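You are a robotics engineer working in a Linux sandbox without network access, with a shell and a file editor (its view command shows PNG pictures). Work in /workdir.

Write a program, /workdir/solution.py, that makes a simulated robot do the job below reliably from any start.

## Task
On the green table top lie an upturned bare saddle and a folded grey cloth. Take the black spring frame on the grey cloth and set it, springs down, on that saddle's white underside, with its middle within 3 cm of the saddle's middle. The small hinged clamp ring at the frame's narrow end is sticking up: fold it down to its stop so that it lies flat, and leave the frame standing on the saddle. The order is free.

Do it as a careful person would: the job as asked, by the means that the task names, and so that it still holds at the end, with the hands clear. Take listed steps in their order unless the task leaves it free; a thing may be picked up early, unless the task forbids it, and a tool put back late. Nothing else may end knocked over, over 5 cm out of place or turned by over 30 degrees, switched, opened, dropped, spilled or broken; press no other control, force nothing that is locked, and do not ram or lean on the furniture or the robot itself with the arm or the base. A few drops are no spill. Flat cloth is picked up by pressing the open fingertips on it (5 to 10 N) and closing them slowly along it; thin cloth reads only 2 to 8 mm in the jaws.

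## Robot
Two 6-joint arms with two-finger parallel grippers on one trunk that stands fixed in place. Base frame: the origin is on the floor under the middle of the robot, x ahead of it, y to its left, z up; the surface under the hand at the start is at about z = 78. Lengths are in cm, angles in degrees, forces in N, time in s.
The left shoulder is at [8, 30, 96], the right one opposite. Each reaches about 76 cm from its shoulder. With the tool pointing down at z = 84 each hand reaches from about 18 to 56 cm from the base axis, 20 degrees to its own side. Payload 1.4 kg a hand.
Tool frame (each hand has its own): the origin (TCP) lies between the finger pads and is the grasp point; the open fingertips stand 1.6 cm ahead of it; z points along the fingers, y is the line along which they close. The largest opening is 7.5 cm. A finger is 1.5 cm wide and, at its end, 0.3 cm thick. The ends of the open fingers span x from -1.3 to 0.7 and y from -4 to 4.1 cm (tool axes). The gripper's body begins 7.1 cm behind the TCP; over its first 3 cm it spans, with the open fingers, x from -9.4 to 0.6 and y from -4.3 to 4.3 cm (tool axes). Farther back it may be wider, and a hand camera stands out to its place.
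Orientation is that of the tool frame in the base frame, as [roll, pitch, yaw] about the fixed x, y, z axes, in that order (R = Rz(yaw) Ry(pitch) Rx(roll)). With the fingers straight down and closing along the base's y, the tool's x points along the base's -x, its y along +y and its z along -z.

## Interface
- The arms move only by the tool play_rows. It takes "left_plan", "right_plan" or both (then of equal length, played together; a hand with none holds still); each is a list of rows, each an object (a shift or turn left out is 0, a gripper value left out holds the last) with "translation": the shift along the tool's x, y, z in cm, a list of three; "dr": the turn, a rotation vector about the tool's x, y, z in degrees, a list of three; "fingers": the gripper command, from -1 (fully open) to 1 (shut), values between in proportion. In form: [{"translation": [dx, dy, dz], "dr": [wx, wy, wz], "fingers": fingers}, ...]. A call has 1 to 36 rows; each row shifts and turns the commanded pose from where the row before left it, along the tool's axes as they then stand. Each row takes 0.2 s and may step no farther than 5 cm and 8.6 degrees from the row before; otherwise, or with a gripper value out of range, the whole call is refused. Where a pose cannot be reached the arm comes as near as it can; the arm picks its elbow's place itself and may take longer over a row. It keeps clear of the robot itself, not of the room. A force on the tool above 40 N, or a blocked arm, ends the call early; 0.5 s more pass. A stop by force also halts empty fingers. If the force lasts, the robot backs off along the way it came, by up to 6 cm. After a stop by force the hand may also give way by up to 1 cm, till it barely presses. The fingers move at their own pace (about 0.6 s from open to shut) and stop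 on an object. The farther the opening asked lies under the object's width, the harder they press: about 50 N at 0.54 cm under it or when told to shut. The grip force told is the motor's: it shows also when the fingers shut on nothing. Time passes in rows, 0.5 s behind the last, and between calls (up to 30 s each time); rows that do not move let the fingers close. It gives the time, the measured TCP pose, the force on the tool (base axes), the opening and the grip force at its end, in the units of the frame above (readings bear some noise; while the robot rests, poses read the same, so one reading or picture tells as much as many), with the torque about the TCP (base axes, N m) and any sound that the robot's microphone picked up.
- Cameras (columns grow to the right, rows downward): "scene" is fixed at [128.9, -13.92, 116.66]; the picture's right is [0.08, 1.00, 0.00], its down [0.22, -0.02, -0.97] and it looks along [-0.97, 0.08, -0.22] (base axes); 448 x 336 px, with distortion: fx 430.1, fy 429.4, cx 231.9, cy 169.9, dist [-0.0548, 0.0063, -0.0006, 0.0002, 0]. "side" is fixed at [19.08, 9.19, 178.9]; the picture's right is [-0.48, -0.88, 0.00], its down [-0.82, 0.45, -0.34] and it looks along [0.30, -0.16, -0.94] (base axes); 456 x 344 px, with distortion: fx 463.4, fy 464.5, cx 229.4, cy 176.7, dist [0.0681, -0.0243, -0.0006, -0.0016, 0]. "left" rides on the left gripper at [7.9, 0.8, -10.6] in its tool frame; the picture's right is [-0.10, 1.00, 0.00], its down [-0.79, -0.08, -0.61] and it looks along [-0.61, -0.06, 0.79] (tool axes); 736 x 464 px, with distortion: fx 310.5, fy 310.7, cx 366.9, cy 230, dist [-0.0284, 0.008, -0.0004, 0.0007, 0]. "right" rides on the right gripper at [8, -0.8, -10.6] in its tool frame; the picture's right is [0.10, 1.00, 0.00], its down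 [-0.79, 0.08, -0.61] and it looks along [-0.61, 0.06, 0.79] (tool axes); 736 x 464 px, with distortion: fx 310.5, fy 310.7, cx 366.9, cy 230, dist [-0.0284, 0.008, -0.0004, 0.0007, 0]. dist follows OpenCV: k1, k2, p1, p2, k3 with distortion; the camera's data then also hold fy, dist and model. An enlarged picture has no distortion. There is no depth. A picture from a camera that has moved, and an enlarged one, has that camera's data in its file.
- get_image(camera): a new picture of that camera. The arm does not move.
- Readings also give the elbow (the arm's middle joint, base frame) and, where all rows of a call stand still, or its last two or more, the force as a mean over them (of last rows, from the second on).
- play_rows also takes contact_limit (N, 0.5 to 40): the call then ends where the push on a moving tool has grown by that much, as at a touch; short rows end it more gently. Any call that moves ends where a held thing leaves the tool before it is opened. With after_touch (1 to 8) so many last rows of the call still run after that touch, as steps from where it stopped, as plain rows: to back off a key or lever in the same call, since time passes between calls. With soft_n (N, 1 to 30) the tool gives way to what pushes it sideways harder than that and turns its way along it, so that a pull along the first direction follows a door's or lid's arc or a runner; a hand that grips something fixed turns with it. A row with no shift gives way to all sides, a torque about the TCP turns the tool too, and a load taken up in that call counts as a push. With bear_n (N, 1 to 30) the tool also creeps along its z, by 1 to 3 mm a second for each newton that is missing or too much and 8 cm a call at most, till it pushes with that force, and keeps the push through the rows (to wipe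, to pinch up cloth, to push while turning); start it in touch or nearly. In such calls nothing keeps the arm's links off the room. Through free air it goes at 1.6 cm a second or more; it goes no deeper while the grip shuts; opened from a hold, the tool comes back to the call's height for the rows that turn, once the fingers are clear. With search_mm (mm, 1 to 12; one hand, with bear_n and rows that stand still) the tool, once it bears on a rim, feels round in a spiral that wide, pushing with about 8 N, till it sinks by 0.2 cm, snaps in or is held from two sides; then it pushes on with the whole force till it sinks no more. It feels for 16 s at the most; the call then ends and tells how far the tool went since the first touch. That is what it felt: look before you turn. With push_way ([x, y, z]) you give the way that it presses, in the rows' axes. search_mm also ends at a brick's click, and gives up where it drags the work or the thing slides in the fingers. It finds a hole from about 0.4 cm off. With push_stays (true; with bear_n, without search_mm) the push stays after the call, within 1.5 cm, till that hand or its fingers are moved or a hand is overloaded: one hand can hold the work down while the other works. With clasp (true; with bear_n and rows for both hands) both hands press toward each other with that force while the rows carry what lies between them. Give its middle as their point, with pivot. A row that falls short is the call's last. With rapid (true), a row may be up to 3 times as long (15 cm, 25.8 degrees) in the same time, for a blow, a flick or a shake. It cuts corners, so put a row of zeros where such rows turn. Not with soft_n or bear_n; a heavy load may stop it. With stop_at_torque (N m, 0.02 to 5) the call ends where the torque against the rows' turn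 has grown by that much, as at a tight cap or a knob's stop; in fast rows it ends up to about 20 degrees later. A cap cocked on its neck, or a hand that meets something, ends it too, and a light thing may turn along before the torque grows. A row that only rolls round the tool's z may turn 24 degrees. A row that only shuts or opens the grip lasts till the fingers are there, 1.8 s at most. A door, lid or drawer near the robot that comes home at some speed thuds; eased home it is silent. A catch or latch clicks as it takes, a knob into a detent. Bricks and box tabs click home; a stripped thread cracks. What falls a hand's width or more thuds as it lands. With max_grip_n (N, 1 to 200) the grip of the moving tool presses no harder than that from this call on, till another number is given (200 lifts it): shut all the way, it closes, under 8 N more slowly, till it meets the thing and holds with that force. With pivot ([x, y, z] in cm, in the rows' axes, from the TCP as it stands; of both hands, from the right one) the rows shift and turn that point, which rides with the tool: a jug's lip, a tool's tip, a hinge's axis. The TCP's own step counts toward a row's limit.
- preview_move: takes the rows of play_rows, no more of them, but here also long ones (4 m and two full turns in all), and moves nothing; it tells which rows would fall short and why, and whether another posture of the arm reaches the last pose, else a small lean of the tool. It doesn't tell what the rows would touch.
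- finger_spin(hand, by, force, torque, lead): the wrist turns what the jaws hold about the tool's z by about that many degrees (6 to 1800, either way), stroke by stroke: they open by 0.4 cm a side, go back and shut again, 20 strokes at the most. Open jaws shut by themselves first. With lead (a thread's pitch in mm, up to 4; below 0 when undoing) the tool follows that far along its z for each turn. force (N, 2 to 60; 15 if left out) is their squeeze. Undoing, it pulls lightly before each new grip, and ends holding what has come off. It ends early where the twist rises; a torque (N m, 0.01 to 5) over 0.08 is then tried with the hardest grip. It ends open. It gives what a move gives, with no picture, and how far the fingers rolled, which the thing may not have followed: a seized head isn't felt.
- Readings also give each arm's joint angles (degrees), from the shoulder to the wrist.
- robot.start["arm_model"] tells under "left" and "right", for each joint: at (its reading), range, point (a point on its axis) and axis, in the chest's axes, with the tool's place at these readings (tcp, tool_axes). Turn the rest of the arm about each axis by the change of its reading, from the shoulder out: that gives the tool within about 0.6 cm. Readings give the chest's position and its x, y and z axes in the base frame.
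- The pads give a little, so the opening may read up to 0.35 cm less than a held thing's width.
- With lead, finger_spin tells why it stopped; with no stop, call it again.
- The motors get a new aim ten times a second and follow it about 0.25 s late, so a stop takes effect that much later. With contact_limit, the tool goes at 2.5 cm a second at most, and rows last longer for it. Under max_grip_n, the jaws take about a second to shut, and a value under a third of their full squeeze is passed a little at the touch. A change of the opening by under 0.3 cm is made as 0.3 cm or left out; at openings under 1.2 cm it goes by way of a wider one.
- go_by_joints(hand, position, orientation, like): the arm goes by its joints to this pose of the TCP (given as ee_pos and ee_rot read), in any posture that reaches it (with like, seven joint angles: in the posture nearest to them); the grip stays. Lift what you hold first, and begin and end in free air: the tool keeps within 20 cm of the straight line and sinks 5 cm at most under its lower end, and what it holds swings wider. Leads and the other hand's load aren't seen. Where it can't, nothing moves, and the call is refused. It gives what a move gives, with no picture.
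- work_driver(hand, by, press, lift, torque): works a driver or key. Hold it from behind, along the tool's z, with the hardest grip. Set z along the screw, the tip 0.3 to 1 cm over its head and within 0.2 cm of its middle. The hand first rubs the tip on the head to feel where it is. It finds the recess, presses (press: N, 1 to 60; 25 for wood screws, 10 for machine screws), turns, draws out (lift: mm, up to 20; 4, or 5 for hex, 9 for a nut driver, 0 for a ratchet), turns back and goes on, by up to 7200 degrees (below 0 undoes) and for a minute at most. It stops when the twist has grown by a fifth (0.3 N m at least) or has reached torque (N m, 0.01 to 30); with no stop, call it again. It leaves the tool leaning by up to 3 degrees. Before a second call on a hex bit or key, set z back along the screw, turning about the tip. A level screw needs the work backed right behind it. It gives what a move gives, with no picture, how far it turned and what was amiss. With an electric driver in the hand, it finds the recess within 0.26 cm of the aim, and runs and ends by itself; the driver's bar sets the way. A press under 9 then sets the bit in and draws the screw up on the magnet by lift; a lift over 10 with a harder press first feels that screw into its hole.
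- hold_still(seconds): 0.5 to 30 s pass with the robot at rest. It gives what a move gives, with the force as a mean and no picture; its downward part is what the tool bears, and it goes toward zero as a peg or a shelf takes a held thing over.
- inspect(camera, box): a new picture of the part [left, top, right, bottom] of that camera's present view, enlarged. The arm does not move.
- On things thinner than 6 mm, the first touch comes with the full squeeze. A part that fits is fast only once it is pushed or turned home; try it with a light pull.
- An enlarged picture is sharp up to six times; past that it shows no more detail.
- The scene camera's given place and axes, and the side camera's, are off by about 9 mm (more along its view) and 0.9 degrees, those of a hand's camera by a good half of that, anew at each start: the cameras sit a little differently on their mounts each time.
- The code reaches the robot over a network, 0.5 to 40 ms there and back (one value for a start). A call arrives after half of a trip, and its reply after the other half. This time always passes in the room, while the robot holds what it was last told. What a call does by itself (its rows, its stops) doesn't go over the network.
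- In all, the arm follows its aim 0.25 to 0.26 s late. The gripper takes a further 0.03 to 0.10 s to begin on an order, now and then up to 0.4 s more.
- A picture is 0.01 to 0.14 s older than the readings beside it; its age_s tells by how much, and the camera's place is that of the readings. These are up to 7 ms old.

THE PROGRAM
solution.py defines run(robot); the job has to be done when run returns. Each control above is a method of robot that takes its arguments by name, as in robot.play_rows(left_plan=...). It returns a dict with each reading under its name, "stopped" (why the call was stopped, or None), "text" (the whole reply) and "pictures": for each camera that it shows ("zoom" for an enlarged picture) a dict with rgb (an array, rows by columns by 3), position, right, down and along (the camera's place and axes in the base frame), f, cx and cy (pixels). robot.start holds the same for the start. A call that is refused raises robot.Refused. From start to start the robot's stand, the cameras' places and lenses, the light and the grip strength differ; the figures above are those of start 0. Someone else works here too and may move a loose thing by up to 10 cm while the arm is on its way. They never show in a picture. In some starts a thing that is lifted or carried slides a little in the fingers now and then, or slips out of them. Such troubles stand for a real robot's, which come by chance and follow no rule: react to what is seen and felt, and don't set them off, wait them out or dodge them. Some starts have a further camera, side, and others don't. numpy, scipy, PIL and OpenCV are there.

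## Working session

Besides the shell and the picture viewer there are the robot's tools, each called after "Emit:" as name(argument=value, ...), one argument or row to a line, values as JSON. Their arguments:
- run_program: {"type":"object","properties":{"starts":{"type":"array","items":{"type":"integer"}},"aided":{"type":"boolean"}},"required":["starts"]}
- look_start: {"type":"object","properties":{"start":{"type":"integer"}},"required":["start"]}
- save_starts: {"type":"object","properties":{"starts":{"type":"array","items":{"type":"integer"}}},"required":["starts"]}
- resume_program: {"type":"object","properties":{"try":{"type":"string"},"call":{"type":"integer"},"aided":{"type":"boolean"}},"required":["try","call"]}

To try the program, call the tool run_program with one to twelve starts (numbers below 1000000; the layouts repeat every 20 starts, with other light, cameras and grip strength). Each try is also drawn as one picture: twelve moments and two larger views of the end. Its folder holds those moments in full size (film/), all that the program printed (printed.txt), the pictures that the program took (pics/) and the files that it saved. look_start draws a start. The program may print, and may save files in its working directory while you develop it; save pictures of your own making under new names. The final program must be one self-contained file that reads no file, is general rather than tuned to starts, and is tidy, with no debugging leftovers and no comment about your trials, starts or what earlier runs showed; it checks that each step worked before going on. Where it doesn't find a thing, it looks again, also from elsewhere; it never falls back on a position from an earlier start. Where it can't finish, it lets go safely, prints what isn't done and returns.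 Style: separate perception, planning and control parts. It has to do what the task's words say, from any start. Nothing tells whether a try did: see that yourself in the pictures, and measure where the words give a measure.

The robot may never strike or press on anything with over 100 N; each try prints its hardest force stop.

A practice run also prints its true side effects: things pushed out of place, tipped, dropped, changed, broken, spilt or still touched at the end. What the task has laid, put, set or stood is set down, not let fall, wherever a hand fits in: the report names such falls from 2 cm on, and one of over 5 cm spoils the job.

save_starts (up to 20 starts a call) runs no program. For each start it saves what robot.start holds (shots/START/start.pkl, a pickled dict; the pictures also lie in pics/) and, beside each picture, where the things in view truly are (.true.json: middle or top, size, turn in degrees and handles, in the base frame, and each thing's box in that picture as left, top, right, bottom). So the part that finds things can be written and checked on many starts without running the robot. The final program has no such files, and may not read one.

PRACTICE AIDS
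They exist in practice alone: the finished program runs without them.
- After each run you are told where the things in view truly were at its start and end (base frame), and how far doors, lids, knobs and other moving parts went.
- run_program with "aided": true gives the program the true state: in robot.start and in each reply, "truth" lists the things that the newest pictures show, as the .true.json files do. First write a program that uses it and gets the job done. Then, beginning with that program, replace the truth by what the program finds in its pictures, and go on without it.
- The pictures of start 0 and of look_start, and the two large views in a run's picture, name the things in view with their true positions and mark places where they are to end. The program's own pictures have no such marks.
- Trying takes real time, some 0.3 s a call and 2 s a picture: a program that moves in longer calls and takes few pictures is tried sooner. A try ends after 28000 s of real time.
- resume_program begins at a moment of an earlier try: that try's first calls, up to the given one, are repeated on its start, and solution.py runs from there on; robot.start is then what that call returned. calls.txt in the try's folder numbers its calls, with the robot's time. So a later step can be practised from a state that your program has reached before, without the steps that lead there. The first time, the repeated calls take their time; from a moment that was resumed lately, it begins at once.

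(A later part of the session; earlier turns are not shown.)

```bash
cd /workdir && cat src/e_plan.py src/f_control.py
```

```text
# ----------------------------------------------------------------------------------------------
# Planning
# ----------------------------------------------------------------------------------------------

TOOL_DOWN = make_pose(np.diag([-1.0, 1.0, -1.0]))


def tool_axes(yaw, tilt):
    """The tool pointing down, then tilted forward, then turned about the vertical."""
    return turn("z", yaw) @ turn("y", -tilt) @ TOOL_DOWN


class Kinematics:
    """One arm's joints, to tell beforehand which poses it reaches."""

    def __init__(self, start, hand):
        model = start["arm_model"][hand]
        chest = make_pose(np.array(start["chest axes"], float).T, start["chest position"])
        axes = np.array(model["axis"], float) @ chest[:3, :3].T
        real = np.linalg.norm(axes, axis=1) > 0.5
        self.axes = axes[real] / np.linalg.norm(axes[real], axis=1, keepdims=True)
        self.points = apply(chest, model["point"])[real]
        self.rest = np.array(model["at"], float)[real]
        self.limits = np.array(model["range"], float)[real]
        self.tool = chest @ make_pose(Rotation.from_matrix(np.array(model["tool_axes"]).T).as_matrix(), model["tcp"])

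    def bearing(self, point):
        """Direction from the shoulder to a point, seen from above."""
        x, y = (np.asarray(point) - self.points[0])[:2]
        return np.degrees(np.arctan2(y, x))

    def forward(self, angles):
        """The tool's pose, and each joint's point and axis."""
        chain, points, axes = np.eye(4), [], []
        for point, axis, angle in zip(self.points, self.axes, np.radians(angles - self.rest)):
            points.append(apply(chain, point))
            axes.append(chain[:3, :3] @ axis)
            rotation = cv2.Rodrigues(axis * angle)[0]
            chain = chain @ make_pose(rotation, point - rotation @ point)
        return chain @ self.tool, np.array(points), np.array(axes)

    def margin(self, pose):
        """Degrees left to the nearest joint limit at a pose; negative if the arm can't get there."""
        angles, lever = self.rest.copy(), 15.0
        for _ in range(40):
            tool, points, axes = self.forward(angles)
            error = np.r_[pose[:3, 3] - tool[:3, 3], lever * cv2.Rodrigues(pose[:3, :3] @ tool[:3, :3].T)[0].ravel()]
            if np.linalg.norm(error) < 0.05:
                return float(np.min([angles - self.limits[:, 0], self.limits[:, 1] - angles]))
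            slopes = np.vstack([np.cross(axes, tool[:3, 3] - points).T, lever * axes.T])
            step = np.linalg.solve(slopes.T @ slopes + 0.5 * np.eye(6), slopes.T @ error)
            angles = np.clip(angles + np.degrees(step * min(1, 0.4 / np.abs(step).max())), *self.limits.T)
        return -float(np.linalg.norm(error))


def steps_between(start, end, step, angle):
    """Evenly spaced poses after start, up to end."""
    change = difference(end, start)
    count = int(np.ceil(max(1, np.linalg.norm(change[:3]) / step, np.linalg.norm(change[3:]) / angle)))
    return [displaced(start, change * (i + 1) / count) for i in range(count)]


def viewpoint(hand, target, distance, azimuths, elevations):
    """A tool pose from which the hand's camera sees the target clear of the fingers, or None."""
    mount, sight = hand.mount.pose, np.radians(20)
    line = mount[:3, :3] @ (0, -np.sin(sight), np.cos(sight))
    off_tool = np.degrees(np.arctan2(-line[0], line[2]))
    for azimuth in azimuths:
        for elevation in elevations:
            axes = tool_axes(azimuth, 90 - elevation - off_tool)
            pose = shift(*(target - axes[:3, :3] @ (mount[:3, 3] + distance * line))) @ axes
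            if hand.arm.margin(pose) > 4:
                return pose
    return None


def frame_viewpoint(hand, frame, offsets=(0, 20, -20, 40, -40, 70, -70)):
    """Where a hand looks at the frame, from as nearly behind it as it can."""
    middle = apply(frame, (0, 0, 4))
    azimuths = [heading(frame) + offset for offset in offsets] + [hand.arm.bearing(middle)]
    return viewpoint(hand, middle, 28, azimuths, (37, 30))


def saddle_viewpoint(hand, saddle):
    """Where a hand watches the saddle from its own side, out of the other hand's way."""
    azimuths = [-hand.side * azimuth for azimuth in (45, 35, 25, 10)]
    return viewpoint(hand, apply(saddle, (0, 0, 4)), 42, azimuths, (33, 27))


def parking_place(hand):
    return shift(35, 38 * hand.side, 98) @ tool_axes(0, 10)


def sag(hand, pose):
    """How far a command has to lead the tool, near a pose, to bear the frame's weight."""
    bearing = np.radians(hand.arm.bearing(pose[:3, 3]))
    x, y = np.cos(bearing), np.sin(bearing)
    return np.array([1.6 * x, 1.6 * y, 3.5, 6.5 * y, -6.5 * x, 0])


class FoldPlan:
    """Poses of the shut fingers, in the frame's axes, that fold the ring.

    A steep ring is pushed over with the fingertips in its hole. That loses its lever toward the
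    end, so the last part is pressed down with the fingers' underside on the ring's far edge.
    """

    STEEP = 42

    def __init__(self, yaw):
        self.axes = tool_axes(yaw, 47)

    def behind(self, angle, distance):
        return shift(*apply(ring_axes(angle), (2.7, 0, distance))) @ self.axes @ shift(-0.15, 0, -1.5)

    def over(self, angle, overlap, height):
        edge = apply(ring_axes(angle), (RING_MIDDLE + RING_RADIUS, 0, RING_HALF_DEPTH)) + (0, 0, height)
        return shift(*edge) @ self.axes @ shift(-FINGER_NEAR_EDGE, 0, overlap - 1.5)

    def ready(self, angle):
        return self.behind(angle, 3.4) if angle > self.STEEP else self.over(angle, 0.7, 2.6)

    def push(self, angle, tries):
        """An arc about the hinge; it runs on farther with each try that has failed."""
        return [shift(0.5 * tries * part, 0, 0) @ self.behind(angle + (12 - angle) * part, 0.5)
                for part in np.linspace(0, 1, 6)]

    def press(self, angle):
        return [self.over(angle, 0.8, 0.2), self.over(0, 1.2, -1)]


def plan_fold(hands, frame):
    """The hand that folds the ring, and its plan; None if the ring is out of reach."""
    for yaw in (0, 15, -15, 30, -30):
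        plan = FoldPlan(yaw)
        poses = [frame @ pose for pose in (plan.ready(80), plan.ready(0), plan.over(0, 1.2, 0))]
        margins = [min(map(hand.arm.margin, poses)) for hand in hands]
        if max(margins) > 4:
            return hands[int(np.argmax(margins))], plan
    return None


# The saddle's studs have the springs' pattern. Turned a little, the springs stand between them.
SEATS = (shift(-0.3, -0.2, 0) @ turn("z", -27), shift(-0.3, 0.2, 0) @ turn("z", 27))
HOVER = 4.5
APPROACH = (shift(-6, 0, 6), shift(-3, 0, 2.2))

CarryPlan = namedtuple("CarryPlan", "hand grasp seat")  # the tool on the frame, the frame on the saddle


def hovering(place):
    """The frame's pose above a place, level and clear of the saddle's rim."""
    return shift(*place[:2, 3], PAN_Z + HOVER) @ turn("z", heading(place))


def lowest_point(frame):
    return apply(frame, WIRE_POINTS)[:, 2].min()


def standing(frame):
    """A hand's view of the standing frame, set right by what it must stand on."""
    if lean(frame) > 8:
        return frame
    return shift(*frame[:2, 3], PAN_Z if frame[2, 3] > CLOTH_Z + 3 else CLOTH_Z) @ turn("z", heading(frame))


def clear_of_saddle(hand, tool, saddle):
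    """Whether the hand's camera and the lower corners of its body keep off the saddle and the table."""
    points = apply(tool, [hand.mount.pose[:3, 3], (1, 5, -7), (1, -5, -7)])
    x, y, z = apply(inverse(saddle), points).T
    return np.all((points[:, 2] > TABLE_Z + 4) & ((z > RIM_HEIGHT + 3.5) | (np.hypot(x / 18, y / 15.5) > 1)))


def plan_carry(hands, frame, saddle):
    """The hand, grasp and seat with the most room at the joints' limits; None if nothing is in reach."""
    best, most = None, 0.0
    for tilt in (58, 63, 68, 50):
        grasp = shift(-2.2, 0, RAIL_Z) @ tool_axes(0, tilt)
        for hand in hands:
            if not clear_of_saddle(hand, frame @ grasp, saddle):
                continue
            for seat in SEATS:
                loaded = [hovering(place) @ grasp for place in (frame, saddle @ seat)]
                poses = [frame @ grasp, frame @ APPROACH[0] @ grasp, saddle @ seat @ grasp]
                margin = min(map(hand.arm.margin, poses + [displaced(pose, sag(hand, pose)) for pose in loaded]))
                if margin > most:
                    best, most = CarryPlan(hand, grasp, seat), margin
        if most > 7:
            break
    return best


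# ----------------------------------------------------------------------------------------------
# Control: one hand
# ----------------------------------------------------------------------------------------------

OPEN, SHUT = -1.0, 1.0
TRAVEL_Z = 96.0
MOST_TRAIL = 5.5  # an arm that trails its command by much more is taken for blocked


class Setback(Exception):
    """A step didn't work out; the job goes on from a fresh look."""


class Hand:
    """One arm with its gripper and camera.

    The joints are soft, so the commanded pose (aim) is kept apart from the measured one. What the
    camera sees is off by the same error as the arm's readings, so the two are used together.
    """

    def __init__(self, robot, name):
        self.robot, self.name = robot, name
        self.side = 1 if name == "left" else -1
        self.arm = Kinematics(robot.start, name)
        self.readings = robot.start
        self.aim, self.aim_is_known = self.pose, True
        self.given_mount = inverse(self.pose) @ View(robot.start["pictures"][name]).pose
        self.mount = Fit(self.given_mount, 0.4, 1.0)
        self.calibrate(robot.start["pictures"][name])

    @property
    def pose(self):
        rotation = Rotation.from_euler("xyz", self.readings[f"{self.name}_ee_rot"], degrees=True)
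        return make_pose(rotation.as_matrix(), self.readings[f"{self.name}_ee_pos"])

    @property
    def trail(self):
        return difference(self.aim, self.pose)

    @property
    def opening(self):
        return self.readings[f"{self.name}_width"]

    @property
    def holds_frame(self):
        return RAIL_SPAN - 0.5 < self.opening < RAIL_SPAN + 0.9

    def play(self, rows):
        self.readings = self.robot.play_rows(**{f"{self.name}_plan": rows})

    def grip(self, fingers):
        self.play([{"fingers": fingers}])

    def command(self, poses, step=3.5, angle=7.0):
        """Steps the commanded pose through poses."""
        aims = [self.aim]
        for pose in poses:
            aims += steps_between(aims[-1], pose, step, angle)
        for first in range(1, len(aims), 36):
            part = aims[first - 1:first + 36]
            rows = [inverse(before) @ after for before, after in zip(part, part[1:])]
            self.play([{"translation": row[:3, 3].tolist(),
                        "dr": Rotation.from_matrix(row[:3, :3]).as_rotvec(degrees=True).tolist()} for row in rows])
            self.aim = part[-1]
            if self.readings["stopped"] or "out of reach" in self.readings["text"]:
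                self.aim = displaced(self.pose, self.holds_frame * sag(self, self.pose))
                self.aim_is_known = False
                raise Setback(self.readings["stopped"] or f"the {self.name} hand fell short of a pose")

    def follow(self, poses, step=3.5, angle=7.0):
        """Moves the tool through poses, allowing for how far it now trails its command."""
        self.command([displaced(pose, self.trail) for pose in poses], step, angle)

    def settle(self, pose, within=0.3):
        """Corrects what is left of the way to a pose."""
        for _ in range(3):
            change = difference(pose, self.pose)
            change[2] = min(change[2], max(0, MOST_TRAIL - self.trail[2]))
            if np.linalg.norm(change[:3]) < within and np.linalg.norm(change[3:]) < 6 * within:
                break
            self.command([displaced(self.aim, 0.8 * change)], 1.5, 3)

    def travel(self, pose):
        """Takes the empty hand to a pose high over the work, rising first if it is low."""
        if np.all(np.less(gap(pose, self.aim), (1.5, 4))):
            return
        rise = TRAVEL_Z - self.pose[2, 3]
        if rise > 2:
            self.command([shift(0, 0, rise) @ self.pose])
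        if not self.aim_is_known:
            self.renew_aim()
        self.command([pose])

    def renew_aim(self):
        """Commands the present pose outright, since a stop leaves the commanded one uncertain."""
        self.aim, self.aim_is_known = self.pose, True
        self.readings = self.robot.go_by_joints(
            hand=self.name, position=self.readings[f"{self.name}_ee_pos"],
            orientation=self.readings[f"{self.name}_ee_rot"], like=self.readings[f"{self.name}_joint angles"])

    def set_down(self, pose):
        """Lowers the held frame till what lies under it has all its weight."""
        self.follow([shift(0, 0, 1.5) @ pose], 1)
        self.follow([pose], 0.7)
        for _ in range(6):
            height = self.pose[2, 3]
            self.command([shift(0, 0, -1) @ self.pose], 0.9, 2)
            if height - self.pose[2, 3] < 0.25:
                break

    def back_off(self):
        """Lets go and draws the hand out of the frame, up and back; shut fingers open only when clear."""
        if self.opening > 1:
            self.grip(OPEN)
        ahead = self.pose[:2, 2] / max(np.linalg.norm(self.pose[:2, 2]), 0.3)
        self.command([shift(*(-back * ahead), up) @ self.pose for back, up in ((0.7, 3), (5, 7))], 1.5)
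        if self.opening < 7:
            self.grip(OPEN)

    def calibrate(self, picture):
        """Finds how the camera sits on the hand, unless an earlier picture showed that better."""
        view = View(picture)
        mount = camera_mount(view, view.pose @ inverse(self.given_mount), self.opening)
        if mount.score > self.mount.score:
            self.mount = mount

    def look(self):
        """A picture of this hand's camera, set right for how the camera sits, without the gripper."""
        picture = self.robot.get_image(camera=self.name)["pictures"][self.name]
        if self.mount.score < 0.7 and self.opening > 7:
            self.calibrate(picture)
        view = View(picture)
        tool = view.pose @ inverse(self.given_mount)
        view.pose = tool @ self.mount.pose
        hide_gripper(view, tool, self.opening)
        return view
```

```bash
cd /workdir && cat src/g_job.py; cat dev/wrap.py; cat dev/build.sh
```

```text
# ----------------------------------------------------------------------------------------------
# Control: the job
# ----------------------------------------------------------------------------------------------

ROUNDS = 12
FLAT = 2.0  # the largest reading of the ring's angle that counts as flat
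OFF_MIDDLE = 2.0  # how far from the saddle's middle the frame may be measured


class Job:
    """Works in rounds: each looks how things stand and does what is still missing."""

    def __init__(self, robot):
        self.robot = robot
        self.hands = [Hand(robot, name) for name in HANDS]
        self.cameras = FixedCameras(robot)
        self.frame = self.saddle = None
        self.busy_hand = None  # the hand that is at the frame
        self.disturbed = False  # whether the frame may have left the cloth
        self.ring_flat = self.frame_set_down = self.frame_seated = False

    def other(self, hand):
        return self.hands[1 - self.hands.index(hand)]

    def park(self, *hands):
        for hand in hands:
            hand.travel(parking_place(hand))

    # Looking

    def all_views(self):
        """Pictures of the table: first from the fixed cameras, then from one hand after the other."""
        yield self.cameras.look()
        for hand in self.hands:
            self.park(self.other(hand))
            for y in (15, -10):
                post = viewpoint(hand, np.array([54, hand.side * y, 82]), 42, [-hand.side * 30, 0], (38, 32))
                if post is not None:
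                    hand.travel(post)
                    yield [hand.look()]
        self.park(*self.hands)

    def locate(self, finder, name):
        for views in self.all_views():
            best = max(map(finder, views), key=worth, default=NO_FIT)
            if worth(best) >= SURE_AFAR:
                return best.pose
        raise Setback(f"the {name} wasn't found")

    def survey(self):
        heights = (TABLE_Z, CLOTH_Z, PAN_Z) if self.disturbed else (CLOTH_Z - 0.5,)
        self.saddle = on_table(self.locate(saddle_anywhere, "saddle"))
        self.frame = self.locate(lambda view: frame_anywhere(view, heights), "spring frame")

    def examine(self, hand):
        """Finds the frame with a hand's own camera, and tells the ring's angle."""
        self.park(self.other(hand))
        for offsets in ((0, 20, -20, 40, -40), (25, -25, 45, -45)):
            post = frame_viewpoint(hand, self.frame, offsets)
            if post is None:
                continue
            hand.travel(post)
            view = hand.look()
            fit = frame_around(view, self.frame, 6)
            if worth(fit) < SURE_NEAR:
                fit = frame_around(view, self.frame, 14, range(-40, 41, 8))
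            if worth(fit) >= SURE_NEAR:
                self.frame = fit.pose
                return ring_angle_in(view, fit.pose)
        raise Setback("the spring frame isn't where it was seen")

    def compare(self, frame, watcher=None):
        """Finds the saddle anew and gives the frame's pose relative to it, or None."""
        views = self.cameras.look_at((self.saddle[:3, 3] + frame[:3, 3]) / 2, 26 + gap(self.saddle, frame)[0] / 2)
        post = None if watcher is None else saddle_viewpoint(watcher, self.saddle)
        if post is not None:
            watcher.travel(post)
            views.append(watcher.look())
        saddle, relative = frame_and_saddle(views, frame, self.saddle)
        if saddle is not None:
            self.saddle = saddle
        elif post is not None:
            raise Setback("the saddle isn't where it was seen")
        return relative

    def check_seat(self):
        watcher = min(self.hands, key=lambda hand: hand.side * -self.saddle[1, 3])
        self.park(self.other(watcher))
        relative = self.compare(self.frame, watcher)
        if relative is None:
            raise Setback("the spring frame wasn't seen on the saddle")
        return np.hypot(*relative[:2, 3]) < OFF_MIDDLE and lean(relative) < 7 and abs(relative[2, 3]) < 2

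    # Acting

    def approach(self, hand, pose):
        """Goes to a pose in the frame's axes and looks from there, till the frame is where it is expected."""
        self.busy_hand = hand
        for _ in range(3):
            hand.command([self.frame @ pose], 2.5, 6)
            hand.settle(self.frame @ pose, 0.6)
            view = hand.look()
            fit = refind_frame(view, self.frame)
            if fit.score < SURE_NEAR:
                raise Setback("the spring frame isn't where it was seen")
            moved, self.frame = gap(fit.pose, self.frame)[0], fit.pose
            if moved < 1.5:
                break
        return view

    def leave_frame(self):
        hand, self.busy_hand = self.busy_hand, None
        if hand is not None:
            hand.back_off()

    def fold_ring(self, hand, plan, angle):
        """Pushes and presses the ring till a look from close by shows it flat."""
        hand.grip(SHUT)
        for tries in range(6):
            was_steep = angle > plan.STEEP
            angle = ring_angle_in(self.approach(hand, plan.ready(angle)), self.frame).angle
            if angle <= FLAT:
                self.leave_frame()
                return
            if angle > plan.STEEP:
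                hand.command([self.frame @ plan.ready(angle)], 2, 5)
                hand.settle(self.frame @ plan.ready(angle))
                hand.follow([self.frame @ pose for pose in plan.push(angle, tries)], 0.6)
                hand.command([self.frame @ plan.behind(35, 4.5)], 1)
                angle = 30
            elif not was_steep:
                hand.settle(self.frame @ plan.ready(angle))
                hand.command([self.frame @ pose for pose in plan.press(angle)], 0.5)
                hand.command([displaced(hand.aim, -(0.7 + 0.1 * tries) * sag(hand, hand.pose))], 0.6)
                hand.command([shift(0, 0, 3.5) @ hand.pose], 1)
                angle = 0
        raise Setback("the ring hasn't gone down to its stop")

    def grasp_frame(self, hand, grasp):
        """Takes the frame by its two rails."""
        self.approach(hand, APPROACH[0] @ grasp)
        hand.follow([self.frame @ APPROACH[1] @ grasp], 2)
        hand.follow([self.frame @ grasp], 1)
        hand.settle(self.frame @ grasp)
        hand.grip(SHUT)
        if not hand.holds_frame:
            raise Setback("the fingers missed the rails")

    def bring_over(self, hand, held, place):
        """Takes the held frame, level and clear of the saddle's rim, to above a place."""
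        hover = hovering(place) @ inverse(held)
        try:
            hand.follow([hover], 2.5, 5)
            hand.settle(hover, 0.4)
        except Setback:
            if not hand.holds_frame:
                raise

    def find_hold(self, hand, held, watcher=None):
        """The frame's pose in the tool's axes as the other cameras now see it, since it may slide."""
        relative = self.compare(hand.pose @ held, watcher)
        return held if relative is None else inverse(hand.pose) @ self.saddle @ relative

    def line_up(self, hand, held, seat):
        """Brings the frame over its seat; gives the tool's pose on the seat."""
        held = self.find_hold(hand, held)
        if lowest_point(hand.pose @ held) < PAN_Z + 3:
            self.bring_over(hand, held, hand.pose @ held)
        for tries in range(5):
            self.bring_over(hand, held, self.saddle @ seat)
            held = self.find_hold(hand, held, self.other(hand))
            miss = difference(self.saddle @ seat, hand.pose @ held)
            if np.linalg.norm(miss[:2]) < 1 + 0.2 * tries and np.linalg.norm(miss[3:]) < 5 + tries:
                return self.saddle @ seat @ inverse(held)
        raise Setback("the spring frame couldn't be brought over the saddle")

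    def carry(self, plan):
        hand = plan.hand
        self.grasp_frame(hand, plan.grasp)
        origin, held = hand.pose, inverse(hand.pose) @ standing(self.frame)
        self.disturbed, self.ring_flat, self.frame_set_down = True, False, False
        try:
            lifted = hovering(origin @ held) @ inverse(held)
            hand.command([displaced(pose, sag(hand, pose)) for pose in (origin, lifted)], 1.8, 3.5)
            hand.set_down(self.line_up(hand, held, plan.seat))
        except Setback:
            if hand.holds_frame:
                self.bring_over(hand, held, origin @ held)
                hand.set_down(origin)
            raise
        if not hand.holds_frame:
            raise Setback("the spring frame has left the fingers")
        self.frame, self.frame_set_down = self.saddle @ plan.seat, True
        self.leave_frame()

    def advance(self):
        """One round."""
        self.ring_flat = self.frame_seated = False
        if self.frame is None:
            self.survey()
        folding = plan_fold(self.hands, self.frame)
        if folding is None:
            raise Setback("the ring is out of reach")
        ring = self.examine(folding[0])
        if ring.angle > FLAT or ring.lead < 0.8:
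            self.fold_ring(*folding, ring.angle if ring.lead >= 0.8 and ring.angle < 25 else 80)
        self.ring_flat = True
        self.frame_seated = self.frame_set_down and self.check_seat()
        if not self.frame_seated:
            plan = plan_carry(self.hands, self.frame, self.saddle)
            if plan is None:
                raise Setback("no hand reaches both the spring frame and the saddle")
            self.examine(plan.hand)
            self.carry(plan)

    def withdraw(self):
        """Gets both hands clear of the work, as far as they will go."""
        for move in [self.leave_frame] + [partial(self.park, hand) for hand in self.hands]:
            with suppress(Setback, self.robot.Refused):
                move()

    def work(self):
        for _ in range(ROUNDS):
            try:
                self.advance()
            except (Setback, self.robot.Refused) as setback:
                print(f"Looking again: {setback}")
                self.frame = None
                self.withdraw()
            if self.ring_flat and self.frame_seated:
                break
        self.withdraw()


def run(robot):
    job = Job(robot)
    job.work()
    if not job.ring_flat:
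        print("Not done: the clamp ring wasn't seen to lie flat.")
    if not job.frame_seated:
        print("Not done: the spring frame wasn't seen to stand in the middle of the saddle.")


# ---- dev wrap
import pickle as _pk, time as _tm, traceback as _tb
np.set_printoptions(precision=2,suppress=True,linewidth=200)
_out=[None]; _st={}
def _pr(*a): print(*a,file=_out[0],flush=True)
class _Log:
    def __init__(s,robot): s._r=robot; s.start=robot.start; s.Refused=robot.Refused; s.log=[('start',{},robot.start)]
    def __getattr__(s,n):
        f=getattr(s._r,n)
        def g(**kw):
            r=f(**kw); s.log.append((n,kw,r))
            if n=='play_rows':
                h='left' if 'left_plan' in kw else 'right'
                _pr(f"   #{len(s.log)-1} t={r['t']} {h[0]} {len(kw[h+'_plan'])} rows -> {r[h+'_ee_pos']} w={r[h+'_width']}",r['stopped'] or '', 'SHORT' if 'out of reach' in r['text'] else '', r.get('sound',''))
            else:
                o=''
                if 'truth' in r:
                    th=r['truth']; th=th['things'] if isinstance(th,dict) else th
                    for t in th:
                        if t['name'] in('spring frame','seat post clamp','bicycle saddle','folded cleaning cloth') and t['centre'][0]<78 and abs(t['centre'][1])<45:
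                            v=t.get('now') if 'now' in t else (t['centre'],t.get('yaw'),t.get('tilt'))
                            if _st.get(t['name'])!=v: o+=f" TRUE {t['name'][:6]} {v}"
                            _st[t['name']]=v
                _pr(f"   #{len(s.log)-1} {n} {kw.get('camera','')}{o}")
            return r
        return g
def _fmt(x):
    if isinstance(x,Fit): return f'Fit({x.score:.2f} seen {x.seen:.2f} {_fmt(x.pose)})'
    if isinstance(x,Ring): return f'Ring({x.angle} {x.lead:.1f})'
    if isinstance(x,np.ndarray) and x.shape==(4,4): return f'{x[:3,3]} hd {heading(x):.1f} lean {lean(x):.1f}'
    if isinstance(x,Hand): return x.name
    if isinstance(x,CarryPlan): return f'{x.hand.name} tilt {180-lean(x.grasp):.0f} seat {heading(x.seat):.0f}'
    if isinstance(x,tuple): return '('+', '.join(map(_fmt,x))+')'
    if isinstance(x,(FoldPlan,View)): return ''
    return str(x)
def _spy(n):
    f=globals()[n]
    def g(*a,**k):
        t=_tm.process_time(); r=f(*a,**k); _pr(f'  {n}: {_fmt(r)} [{_tm.process_time()-t:.1f}s]'); return r
    globals()[n]=g
for _n in 'frame_anywhere frame_around saddle_anywhere saddle_around refind_frame ring_angle_in frame_and_saddle plan_carry plan_fold camera_mount'.split(): _spy(_n)
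def _spym(n):
    f=getattr(Job,n)
    def g(*a,**k):
        _pr(n.upper())
        try: return f(*a,**k)
        except Setback as e: _pr('SETBACK',n,e); raise
    setattr(Job,n,g)
for _n in [n for n,v in vars(Job).items() if callable(v) and n not in('other','__init__','all_views','work')]: _spym(_n)
_cmd=Hand.command
def _c(s,*a,**k):
    _cmd(s,*a,**k); _pr('        trail',difference(s.aim,s.pose))
Hand.command=_c
_run=run
def run(robot):
    w=_Log(robot); _out[0]=open('log.txt','w')
    try: _run(w)
    except BaseException: _pr(_tb.format_exc()); raise
    finally: _pk.dump(w.log,open('log.pkl','wb'))
cd /workdir; cat src/[a-g]_*.py > dev/per.py
if [ "$1" = final ]; then cp dev/per.py solution.py; else cat dev/per.py dev/wrap.py > solution.py; fi
python3 -m pyflakes dev/per.py 2>/dev/null; python3 -c "import ast;ast.parse(open('solution.py').read())"
```

```bash
cd /workdir && cat src/c_vision.py src/d_scene.py
```

```text
# ----------------------------------------------------------------------------------------------
# Perception: fitting the shapes to pictures
# ----------------------------------------------------------------------------------------------

Outline = namedtuple("Outline", "pixels normals depths")  # the normals point to the bright side
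Fit = namedtuple("Fit", "pose score seen")  # share of the outline that has an edge, and that is in view
Ring = namedtuple("Ring", "angle lead")
NO_FIT = Fit(np.eye(4), 0.0, 0.0)


class View:
    """An undistorted picture with its camera."""

    def __init__(self, picture):
        self.pose = make_pose(
            Rotation.from_matrix(np.c_[picture["right"], picture["down"], picture["along"]]).as_matrix(),
            picture["position"])
        self.focal = np.array([picture["f"], picture.get("fy", picture["f"])], float)
        self.centre = np.array([picture["cx"], picture["cy"]], float)
        self.rgb = np.asarray(picture["rgb"])
        if picture.get("dist") is not None:
            lens = np.diag([*self.focal, 1.0])
            lens[:2, 2] = self.centre
            maps = cv2.initUndistortRectifyMap(lens, np.asarray(picture["dist"], float), None, lens,
                                               self.rgb.shape[1::-1], cv2.CV_32FC1)
            self.rgb = cv2.remap(self.rgb, *maps, cv2.INTER_LINEAR, borderMode=cv2.BORDER_REPLICATE)
        self.grey = cv2.cvtColor(self.rgb, cv2.COLOR_RGB2GRAY).astype(np.float32)
        self.tone = np.log(cv2.GaussianBlur(self.grey, (0, 0), 0.8) + 20)
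        self.free = np.ones(self.grey.shape, np.uint8)

    def project(self, points):
        """Pixels and depths of points in the base frame."""
        local = apply(inverse(self.pose), points)
        depth = np.maximum(local[..., 2], 0.5)
        return local[..., :2] / depth[..., None] * self.focal + self.centre, depth

    def rays(self, pixels):
        """Directions through pixels, scaled to depth 1."""
        local = np.c_[(np.atleast_2d(pixels) - self.centre) / self.focal, np.ones(len(np.atleast_2d(pixels)))]
        return local @ self.pose[:3, :3].T

    def on_level(self, pixels, z):
        rays = self.rays(pixels)
        return self.pose[:3, 3] + rays * ((z - self.pose[2, 3]) / np.minimum(rays[:, 2:], -1e-3))

    def scale_at(self, point):
        """Pixels per cm."""
        return self.focal[0] / max(self.project(point)[1], 5.0)

    def shows(self, pixels):
        height, width = self.free.shape
        columns, rows = np.round(pixels).astype(int).T
        inside = (columns > 2) & (columns < width - 3) & (rows > 2) & (rows < height - 3)
        return inside & (self.free[rows.clip(0, height - 1), columns.clip(0, width - 1)] > 0)

    def tone_at(self, pixels):
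        return map_coordinates(self.tone, [pixels[..., 1], pixels[..., 0]], order=1, mode="nearest")


def subpixel(pixels):
    return np.round(np.clip(pixels, -5000, 5000) * 16).astype(np.int32)


def depth_picture(view, pose, shape):
    """The shape drawn as the camera would see it: depth where it is, zero elsewhere."""
    pieces = []
    for points, radius in shape.wires:
        pixels, depth = view.project(apply(pose, points))
        run = np.gradient(pixels, axis=0)
        across = run[:, ::-1] * (1, -1) / (np.linalg.norm(run, axis=1, keepdims=True) + 1e-9)
        across *= (radius * view.focal[0] / depth)[:, None]
        one, other = subpixel(pixels + across), subpixel(pixels - across)
        pieces += zip(depth[1:], np.stack([one[:-1], one[1:], other[1:], other[:-1]], axis=1))
    for corners in shape.solids:
        pixels, depth = view.project(apply(pose, corners))
        pieces.append((depth.mean(), cv2.convexHull(subpixel(pixels))))
    picture = np.zeros(view.grey.shape, np.float32)
    for depth, polygon in sorted(pieces, key=lambda piece: -piece[0]):
        if depth > 2:
            cv2.fillConvexPoly(picture, polygon, float(depth), shift=4)
    return picture


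def outline_of(depths, bright_outside=True, most=700):
    mask = (depths > 0).astype(np.uint8)
    rows, columns = np.nonzero(mask - cv2.erode(mask, cv2.getStructuringElement(cv2.MORPH_CROSS, (3, 3))))
    keep = np.unique(np.linspace(0, len(rows) - 1, min(most, len(rows))).astype(int))
    rows, columns = rows[keep], columns[keep]
    soft = cv2.GaussianBlur(mask.astype(np.float32), (0, 0), 1.0)
    slope = np.stack([cv2.Sobel(soft, -1, *order)[rows, columns] for order in ((1, 0), (0, 1))], axis=1)
    size = np.linalg.norm(slope, axis=1)
    clear = size > 1.0
    normals = slope[clear] / size[clear, None] * (-1 if bright_outside else 1)
    return Outline(np.c_[columns, rows][clear].astype(float), normals, depths[rows, columns][clear])


def dark_outline(shape):
    return lambda view, pose: outline_of(depth_picture(view, pose, shape))


def pan_outline(view, pose):
    """Outline of as much of the saddle's white underside as its rim lets the camera see."""
    sectors = [np.array([a, b, 0.8 * b, 0.8 * a]) for a, b in zip(PAN_EDGE, np.roll(PAN_EDGE, 1, axis=0))]
    depths = depth_picture(view, pose, Shape([], sectors))
    middle = depth_picture(view, pose, Shape([], [0.85 * PAN_EDGE]))
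    opening = np.zeros(depths.shape, np.uint8)
    cv2.fillPoly(opening, [subpixel(view.project(apply(pose, RIM_EDGE))[0])], 1, shift=4)
    return outline_of(np.where(depths > 0, depths, middle) * opening, bright_outside=False, most=300)


def nearest_edges(view, outline, reach, contrast=0.1):
    """For each outline point: how far along its normal a dark-to-bright edge lies, and how clear it is."""
    steps = np.arange(-np.ceil(reach) - 2, np.ceil(reach) + 3)
    tones = view.tone_at(outline.pixels[:, None] + steps[:, None] * outline.normals[:, None])
    rise = tones[:, 2:] - tones[:, :-2]
    peak = (rise[:, 1:-1] >= rise[:, :-2]) & (rise[:, 1:-1] >= rise[:, 2:])
    worth = np.tanh(rise[:, 1:-1] / (3 * contrast)) * peak * np.exp(-0.7 * (steps[2:-2] / reach) ** 2)
    best, each = worth.argmax(axis=1), np.arange(len(worth))
    before, at, after = (rise[each, best + i] for i in range(3))
    offset = steps[best + 2] + np.clip(0.5 * (before - after) / np.minimum(before - 2 * at + after, -1e-6), -0.5, 0.5)
    found = outline.pixels + offset[:, None] * outline.normals
    tangents = outline.normals[:, ::-1] * (1, -1)
    skew = np.abs(view.tone_at(found + tangents) - view.tone_at(found - tangents))
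    clarity = np.clip(at / contrast - 0.3, 0, 1) * peak[each, best] * (skew < 0.6 * at)
    return offset, clarity * view.shows(outline.pixels)


def agreement(view, outline, roughness=0.09, contrast=0.1):
    """For each outline point, from 0 to 1, whether the picture has its edge within roughness (cm)."""
    tolerance = np.maximum(1.4, roughness * view.focal[0] / outline.depths)
    offset, clarity = nearest_edges(view, outline, 2 * np.median(tolerance), contrast)
    return clarity / (1 + (offset / tolerance) ** 4)


def fit_pose(view, outline_at, guess, doubt, reaches=(0.8, 0.6, 0.4, 0.3, 0.2, 0.15, 0.15), extent=None,
             roughness=0.09, contrast=0.1):
    """Moves a guessed pose till its outline lies on the picture's edges.

    doubt holds the guess's standard deviations in the order of difference(); reaches are the
    distances, in cm, over which edges are sought in each round; extent is a set of the shape's
    points by which to tell how much of it is in view.
    """
    pose, scale = guess, view.scale_at(guess[:3, 3])
    stiffness = np.diag(1 / np.square(np.asarray(doubt, float)))
    for reach in reaches:
        outline = outline_at(view, pose)
        if len(outline.pixels) < 30:
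            return Fit(guess, 0.0, 0.0)
        reach = max(2.0, reach * scale)
        offset, clarity = nearest_edges(view, outline, reach, contrast)
        rays = view.rays(outline.pixels)
        arms = view.pose[:3, 3] + rays * outline.depths[:, None] - pose[:3, 3]
        slant = (outline.normals * (outline.pixels - view.centre)).sum(axis=1)
        pull = np.c_[outline.normals * view.focal, -slant] @ view.pose[:3, :3].T / outline.depths[:, None]
        slopes = np.c_[pull, np.radians(np.cross(arms, pull))]
        change = np.zeros(6)
        for _ in range(5):
            weights = clarity / (1 + ((offset - slopes @ change) / (0.35 * reach)) ** 2) ** 2 / reach ** 2
            change = np.linalg.solve((slopes.T * weights) @ slopes + stiffness,
                                     (slopes.T * weights) @ offset + stiffness @ difference(guess, pose))
        pose = displaced(pose, change)
    outline = outline_at(view, pose)
    shown = view.shows(outline.pixels)
    if shown.sum() < 30:
        return Fit(guess, 0.0, 0.0)
    score = agreement(view, outline, roughness, contrast)[shown].mean()
    seen = shown.mean() if extent is None else view.shows(view.project(apply(pose, extent))[0]).mean()
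    return Fit(pose, float(score), float(seen))


def wire_samples():
    """Points on the frame's wires and the wires' directions there."""
    thin = [points for points, radius in FRAME_BODY.wires if radius < 0.3]
    points = np.vstack(thin)
    runs = np.vstack([np.gradient(wire, axis=0) for wire in thin])
    lengths = np.linalg.norm(runs, axis=1)
    chosen = np.searchsorted(np.cumsum(lengths), np.arange(0.5, lengths.sum(), 1.5))
    return points[chosen], runs[chosen] / lengths[chosen, None]


WIRE_POINTS, WIRE_RUNS = wire_samples()


def spread_out(view, cues, scale, slack):
    """Maps of a cue, one per direction, widened by slack (cm) and less what is usual around each pixel."""
    size = 2 * int(round(slack * scale)) + 1
    near = cv2.getStructuringElement(cv2.MORPH_ELLIPSE, (size, size))
    maps = np.array([cv2.dilate(cue, near) for cue in cues])
    maps -= 0.7 * cv2.blur(maps.mean(axis=0), (int(3 * scale) + 1,) * 2)
    return np.pad(maps * view.free, ((0, 0), (1, 1), (1, 1)))


def wire_cues(view, scale):
    """For 8 directions over half a turn, how much each pixel looks like a dark wire."""
    tone = cv2.GaussianBlur(view.tone, (0, 0), max(0.3, 0.1 * scale))

    def moved(picture, x, y):
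        return cv2.warpAffine(picture, np.float32([[1, 0, x], [0, 1, y]]), picture.shape[::-1],
                              borderMode=cv2.BORDER_REPLICATE)

    ridges = []
    for x, y in circle(max(2.0, 0.42 * scale), 16)[:8]:
        line = (tone + moved(tone, 0.7 * x, 0.7 * y) + moved(tone, -0.7 * x, -0.7 * y)) / 3
        ridges.append(np.maximum(np.minimum(moved(line, -y, x), moved(line, y, -x)) - line, 0))
    ridges = np.array(ridges)
    return np.tanh(ridges / 0.2) * (ridges >= 0.7 * ridges.max(axis=0))


def edge_cues(view):
    """For 16 directions over a full turn, how much each pixel looks like a step from dark to bright."""
    down, right = np.gradient(view.tone)
    size = np.hypot(right, down)
    return [np.tanh(size / 0.1) * (right * x + down * y > 0.94 * size) for x, y in circle(1).astype(np.float32)]


def votes_for(view, maps, points, directions, shifts):
    """How well points with their directions in the picture match the maps under each of many shifts."""
    layer = np.round(np.arctan2(directions[:, 1], directions[:, 0]) * 8 / np.pi).astype(np.int32) % len(maps)
    local = apply(inverse(view.pose), points).astype(np.float32)
    moves = (shifts @ view.pose[:3, :3]).astype(np.float32)
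    near = 1 / np.maximum(local[:, 2] + moves[:, 2:], 1)
    columns, rows = (((local[:, i] + moves[:, i:i + 1]) * near * np.float32(view.focal[i])
                      + np.float32(view.centre[i] + 1.5)).clip(0, maps.shape[2 - i] - 1).astype(np.int32)
                     for i in (0, 1))
    return maps[layer, rows, columns].mean(axis=1)


def wire_votes(view, maps, pose, shifts):
    points = apply(pose, WIRE_POINTS)
    middle = points + shifts.mean(axis=0)
    runs = view.project(middle + 0.1 * WIRE_RUNS @ pose[:3, :3].T)[0] - view.project(middle)[0]
    return votes_for(view, maps, points, runs, shifts)


def grid(*spans):
    """All points of a regular grid; each span is (half width, step)."""
    axes = [np.arange(-round(half / step), round(half / step) + 1) * step for half, step in spans]
    return np.stack(np.meshgrid(*axes, indexing="ij"), axis=-1).reshape(-1, len(spans))


def best_leads(leads, count):
    """The poses with the most votes, leaving out those that nearly repeat a better one."""
    chosen = []
    for _, pose in sorted(leads, key=lambda lead: -lead[0]):
        if len(chosen) < count and all(np.any(np.greater(gap(pose, other), (1.0, 8))) for other in chosen):
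            chosen.append(pose)
    return chosen


def search_frame(view, poses, half_width, doubt, tries=4):
    """Seeks the spring frame at the given poses, each shifted sideways by up to half_width (x, y)."""
    scale = view.scale_at(poses[0][:3, 3])
    cues = wire_cues(view, scale)
    coarse, fine = spread_out(view, cues, scale, 0.45), spread_out(view, cues, scale, 0.15)
    shifts = grid((half_width[0], 0.7), (half_width[1], 0.7), (0, 1))
    leads = []
    for pose in poses:
        for part in np.array_split(shifts, len(shifts) // 1200 + 1):
            votes = wire_votes(view, coarse, pose, part)
            leads.append((votes.max(), shift(*part[votes.argmax()]) @ pose))
    nudges = grid((0.9, 0.3), (0.9, 0.3), (1.5, 1.5)) @ view.pose[:3, :3].T
    closer = []
    for pose in best_leads(leads, 5 * tries):
        about = pose @ shift(0, 0, 4)
        options = [displaced(about, np.r_[0, 0, 0, twist]) @ shift(0, 0, -4) for twist in grid((4, 4), (4, 4), (4, 4))]
        votes = np.array([wire_votes(view, fine, option, nudges) for option in options])
        option, nudge = np.unravel_index(votes.argmax(), votes.shape)
        closer.append((votes.max(), shift(*nudges[nudge]) @ options[option]))
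    fits = [track_frame(view, pose, doubt) for pose in best_leads(closer, tries)]
    return max(fits, key=lambda fit: fit.score * np.sqrt(fit.seen))


def search_saddle(view, poses, half_width, doubt, tries=4):
    """Seeks a white pan in a black rim at the given poses, each shifted sideways by up to half_width."""
    shifts = grid((half_width[0], 0.8), (half_width[1], 0.8), (0, 1))
    height, width = view.tone.shape

    def tones(points):
        pixels = view.project(points + shifts[:, None])[0]
        columns, rows = np.round(pixels).astype(int).transpose(2, 0, 1)
        inside = (columns >= 0) & (columns < width) & (rows >= 0) & (rows < height)
        return np.where(inside, view.tone[rows.clip(0, height - 1), columns.clip(0, width - 1)], np.nan)

    leads = []
    for pose in poses:
        contrast = tones(apply(pose, 0.84 * PAN_EDGE)) - tones(apply(pose, RIM_EDGE * (1.02, 1.02, 0.8)))
        votes = np.nan_to_num(np.clip(contrast - 0.3, 0, 1)).mean(axis=1)
        leads.append((votes.max(), shift(*shifts[votes.argmax()]) @ pose))
    fits = [track_saddle(view, pose, doubt) for pose in best_leads(leads, tries)]
    return max(fits, key=lambda fit: fit.score * np.sqrt(fit.seen))


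def track_saddle(view, guess, doubt):
    return fit_pose(view, pan_outline, guess, doubt, reaches=(1.5, 1.2, 1.0, 0.8, 0.6, 0.5, 0.5),
                    extent=PAN_EDGE, roughness=0.22, contrast=0.25)


def track_frame(view, guess, doubt, ring_angle=None):
    return fit_pose(view, dark_outline(frame_shape(ring_angle)), guess, doubt, extent=WIRE_POINTS)


def refind(view, shape, guesses, half_widths, doubt, scale):
    """Seeks a dark shape's outline close around some guesses; this also works from very near."""
    maps = spread_out(view, edge_cues(view), scale, 0.14)
    shifts = grid(*((half_width, 0.25) for half_width in half_widths))
    leads = []
    for pose in guesses:
        outline = outline_of(depth_picture(view, pose, shape), most=400)
        if len(outline.pixels) >= 30:
            points = view.pose[:3, 3] + view.rays(outline.pixels) * outline.depths[:, None]
            votes = votes_for(view, maps, points, outline.normals, shifts)
            leads += [(votes[i], shift(*shifts[i]) @ pose) for i in np.argsort(-votes)[:60]]
    fits = [fit_pose(view, dark_outline(shape), pose, doubt, reaches=(0.4, 0.3, 0.3, 0.2, 0.15, 0.15))
            for pose in best_leads(leads, 3)]
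    return max(fits, key=lambda fit: fit.score, default=NO_FIT)


def refind_frame(view, guess):
    return refind(view, FRAME_BODY, [guess @ turn("z", yaw) for yaw in (-4, 0, 4)], (2, 2, 1.25),
                  (1, 1, 1, 3, 3, 3), view.scale_at(apply(guess, HINGE)))


def camera_mount(view, tool, opening):
    """The hand camera's true place in the tool's axes, found from the fingertips that it sees."""
    last_row = view.project(apply(tool, (FINGER_NEAR_EDGE, 0, -3.0)))[0][1]
    view.free[int(last_row):] = 0
    fit = refind(view, finger_shape(opening), [tool], (2, 2, 2), (0.5, 0.5, 0.5, 0.15, 0.15, 0.15),
                 view.scale_at(tool[:3, 3]))
    return Fit(inverse(fit.pose) @ view.pose, fit.score, fit.seen)


def hide_gripper(view, tool, opening):
    """Takes the camera's own gripper out of the part of the picture that counts."""
    body = np.array([(x, y, -7.0) for x in (-9.4, 1.0) for y in (-6.5, 6.5)] + [(1.0, y, -10.5) for y in (-6.5, 6.5)])
    covered = depth_picture(view, tool, Shape([], finger_shape(opening).solids + [body])) > 0
    view.free[cv2.dilate(covered.astype(np.uint8), np.ones((7, 7))) > 0] = 0


def ring_angle_in(view, pose):
    """The hinge angle that the picture bears out best, and its lead over angles well away from it."""
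    angles = np.r_[-9:15:1.5, 15:106:3]
    body = (depth_picture(view, pose, FRAME_BODY) > 0).astype(np.uint8)
    open_air = cv2.dilate(body, np.ones((3, 3))) == 0
    votes = np.zeros(len(angles))
    for i, angle in enumerate(angles):
        outline = outline_of(depth_picture(view, pose, Shape([], ring_solids(angle))), most=2000)
        if len(outline.pixels):
            columns, rows = outline.pixels.astype(int).T
            counts = open_air[rows, columns] & view.shows(outline.pixels)
            votes[i] = (agreement(view, outline)[counts] - 0.35).sum() / view.scale_at(apply(pose, HINGE))
    best = votes.argmax()
    return Ring(float(angles[best]), float(votes[best] - votes[np.abs(angles - angles[best]) > 10].max()))


# ----------------------------------------------------------------------------------------------
# Perception: finding the parts
# ----------------------------------------------------------------------------------------------

WORK_MIDDLE, WORK_HALF_WIDTH = (54, 0), (20, 40)
PAN_Z = TABLE_Z + PAN_HEIGHT
CLOTH_Z = TABLE_Z + 2.0
SURE_AFAR, SURE_NEAR = 0.6, 0.42  # the least score of a fit that is believed


def worth(fit):
    return fit.score * np.sqrt(fit.seen)


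def variants(pose, yaws, heights):
    return [shift(0, 0, z) @ pose @ turn("z", yaw) for yaw in yaws for z in heights]


def frame_anywhere(view, heights):
    poses = variants(shift(*WORK_MIDDLE, 0), range(0, 360, 10), heights)
    return search_frame(view, poses, WORK_HALF_WIDTH, (3, 3, 1, 3, 3, 10))


def frame_around(view, guess, half_width, yaws=(-8, 0, 8)):
    return search_frame(view, variants(guess, yaws, (-2.5, 0, 2.5)), (half_width, half_width), (2, 2, 2, 6, 6, 6))


def saddle_anywhere(view):
    poses = variants(shift(*WORK_MIDDLE, PAN_Z), range(0, 360, 15), (0,))
    return search_saddle(view, poses, WORK_HALF_WIDTH, (3, 3, 1, 2, 2, 15))


def saddle_around(view, guess):
    return search_saddle(view, variants(guess, range(-30, 31, 10), (-3, 0, 3)), (13, 13), (3, 3, 2, 3, 3, 10))


def on_table(saddle):
    """A seen pose of the saddle, put level at its known height."""
    return shift(*saddle[:2, 3], PAN_Z) @ turn("z", heading(saddle))


def frame_and_saddle(views, frame_guess, saddle_guess):
    """The saddle's pose, and the frame's pose relative to it (None for what isn't seen).

    Both are fitted in the same picture, so the error in the camera's place drops out. Each
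    picture counts less along its line of sight than across it.
    """
    saddles, sightings = [], []
    for view in views:
        saddle = saddle_around(view, saddle_guess)
        if worth(saddle) < SURE_NEAR:
            continue
        saddles.append(saddle)
        frame = frame_around(view, frame_guess, 7)
        if worth(frame) >= SURE_NEAR:
            sight = inverse(saddle.pose) @ view.pose[:, 3]
            sightings.append((worth(frame) * worth(saddle), inverse(saddle.pose) @ frame.pose, sight[:3]))
    if not saddles:
        return None, None
    saddle = on_table(max(saddles, key=worth).pose)
    if not sightings:
        return saddle, None
    best = max(sightings, key=lambda sighting: sighting[0])[1]
    total, pull = np.zeros((6, 6)), np.zeros(6)
    for weight, pose, sight in sightings:
        if np.all(np.less(gap(pose, best), (3, 10))):
            firmness = np.eye(6)
            firmness[:3, :3] -= 0.93 * np.outer(sight, sight) / (sight @ sight)
            total += weight ** 2 * firmness
            pull += weight ** 2 * firmness @ difference(pose, best)
    return saddle, displaced(best, np.linalg.solve(total, pull))


def box_around(view, point, reach):
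    """The part of a picture within reach (cm) of a point, or None if the point is out of view."""
    pixel, size = view.project(point)[0], np.array(view.grey.shape[::-1])
    if np.any(pixel < 0) or np.any(pixel > size):
        return None
    half = np.minimum(reach * view.scale_at(point) * np.array([1, 0.75]), size / 2)
    middle = np.clip(pixel, half, size - half)
    return [int(edge) for edge in (*(middle - half), *(middle + half))]


class FixedCameras:
    """The cameras of the room, however many there are."""

    def __init__(self, robot):
        self.robot = robot
        self.first_views = {name: View(picture) for name, picture in robot.start["pictures"].items()
                            if name not in HANDS}

    def look(self):
        return [View(self.robot.get_image(camera=name)["pictures"][name]) for name in self.first_views]

    def look_at(self, point, reach):
        boxes = {name: box_around(view, point, reach) for name, view in self.first_views.items()}
        return [View(self.robot.inspect(camera=name, box=box)["pictures"]["zoom"])
                for name, box in boxes.items() if box]
```

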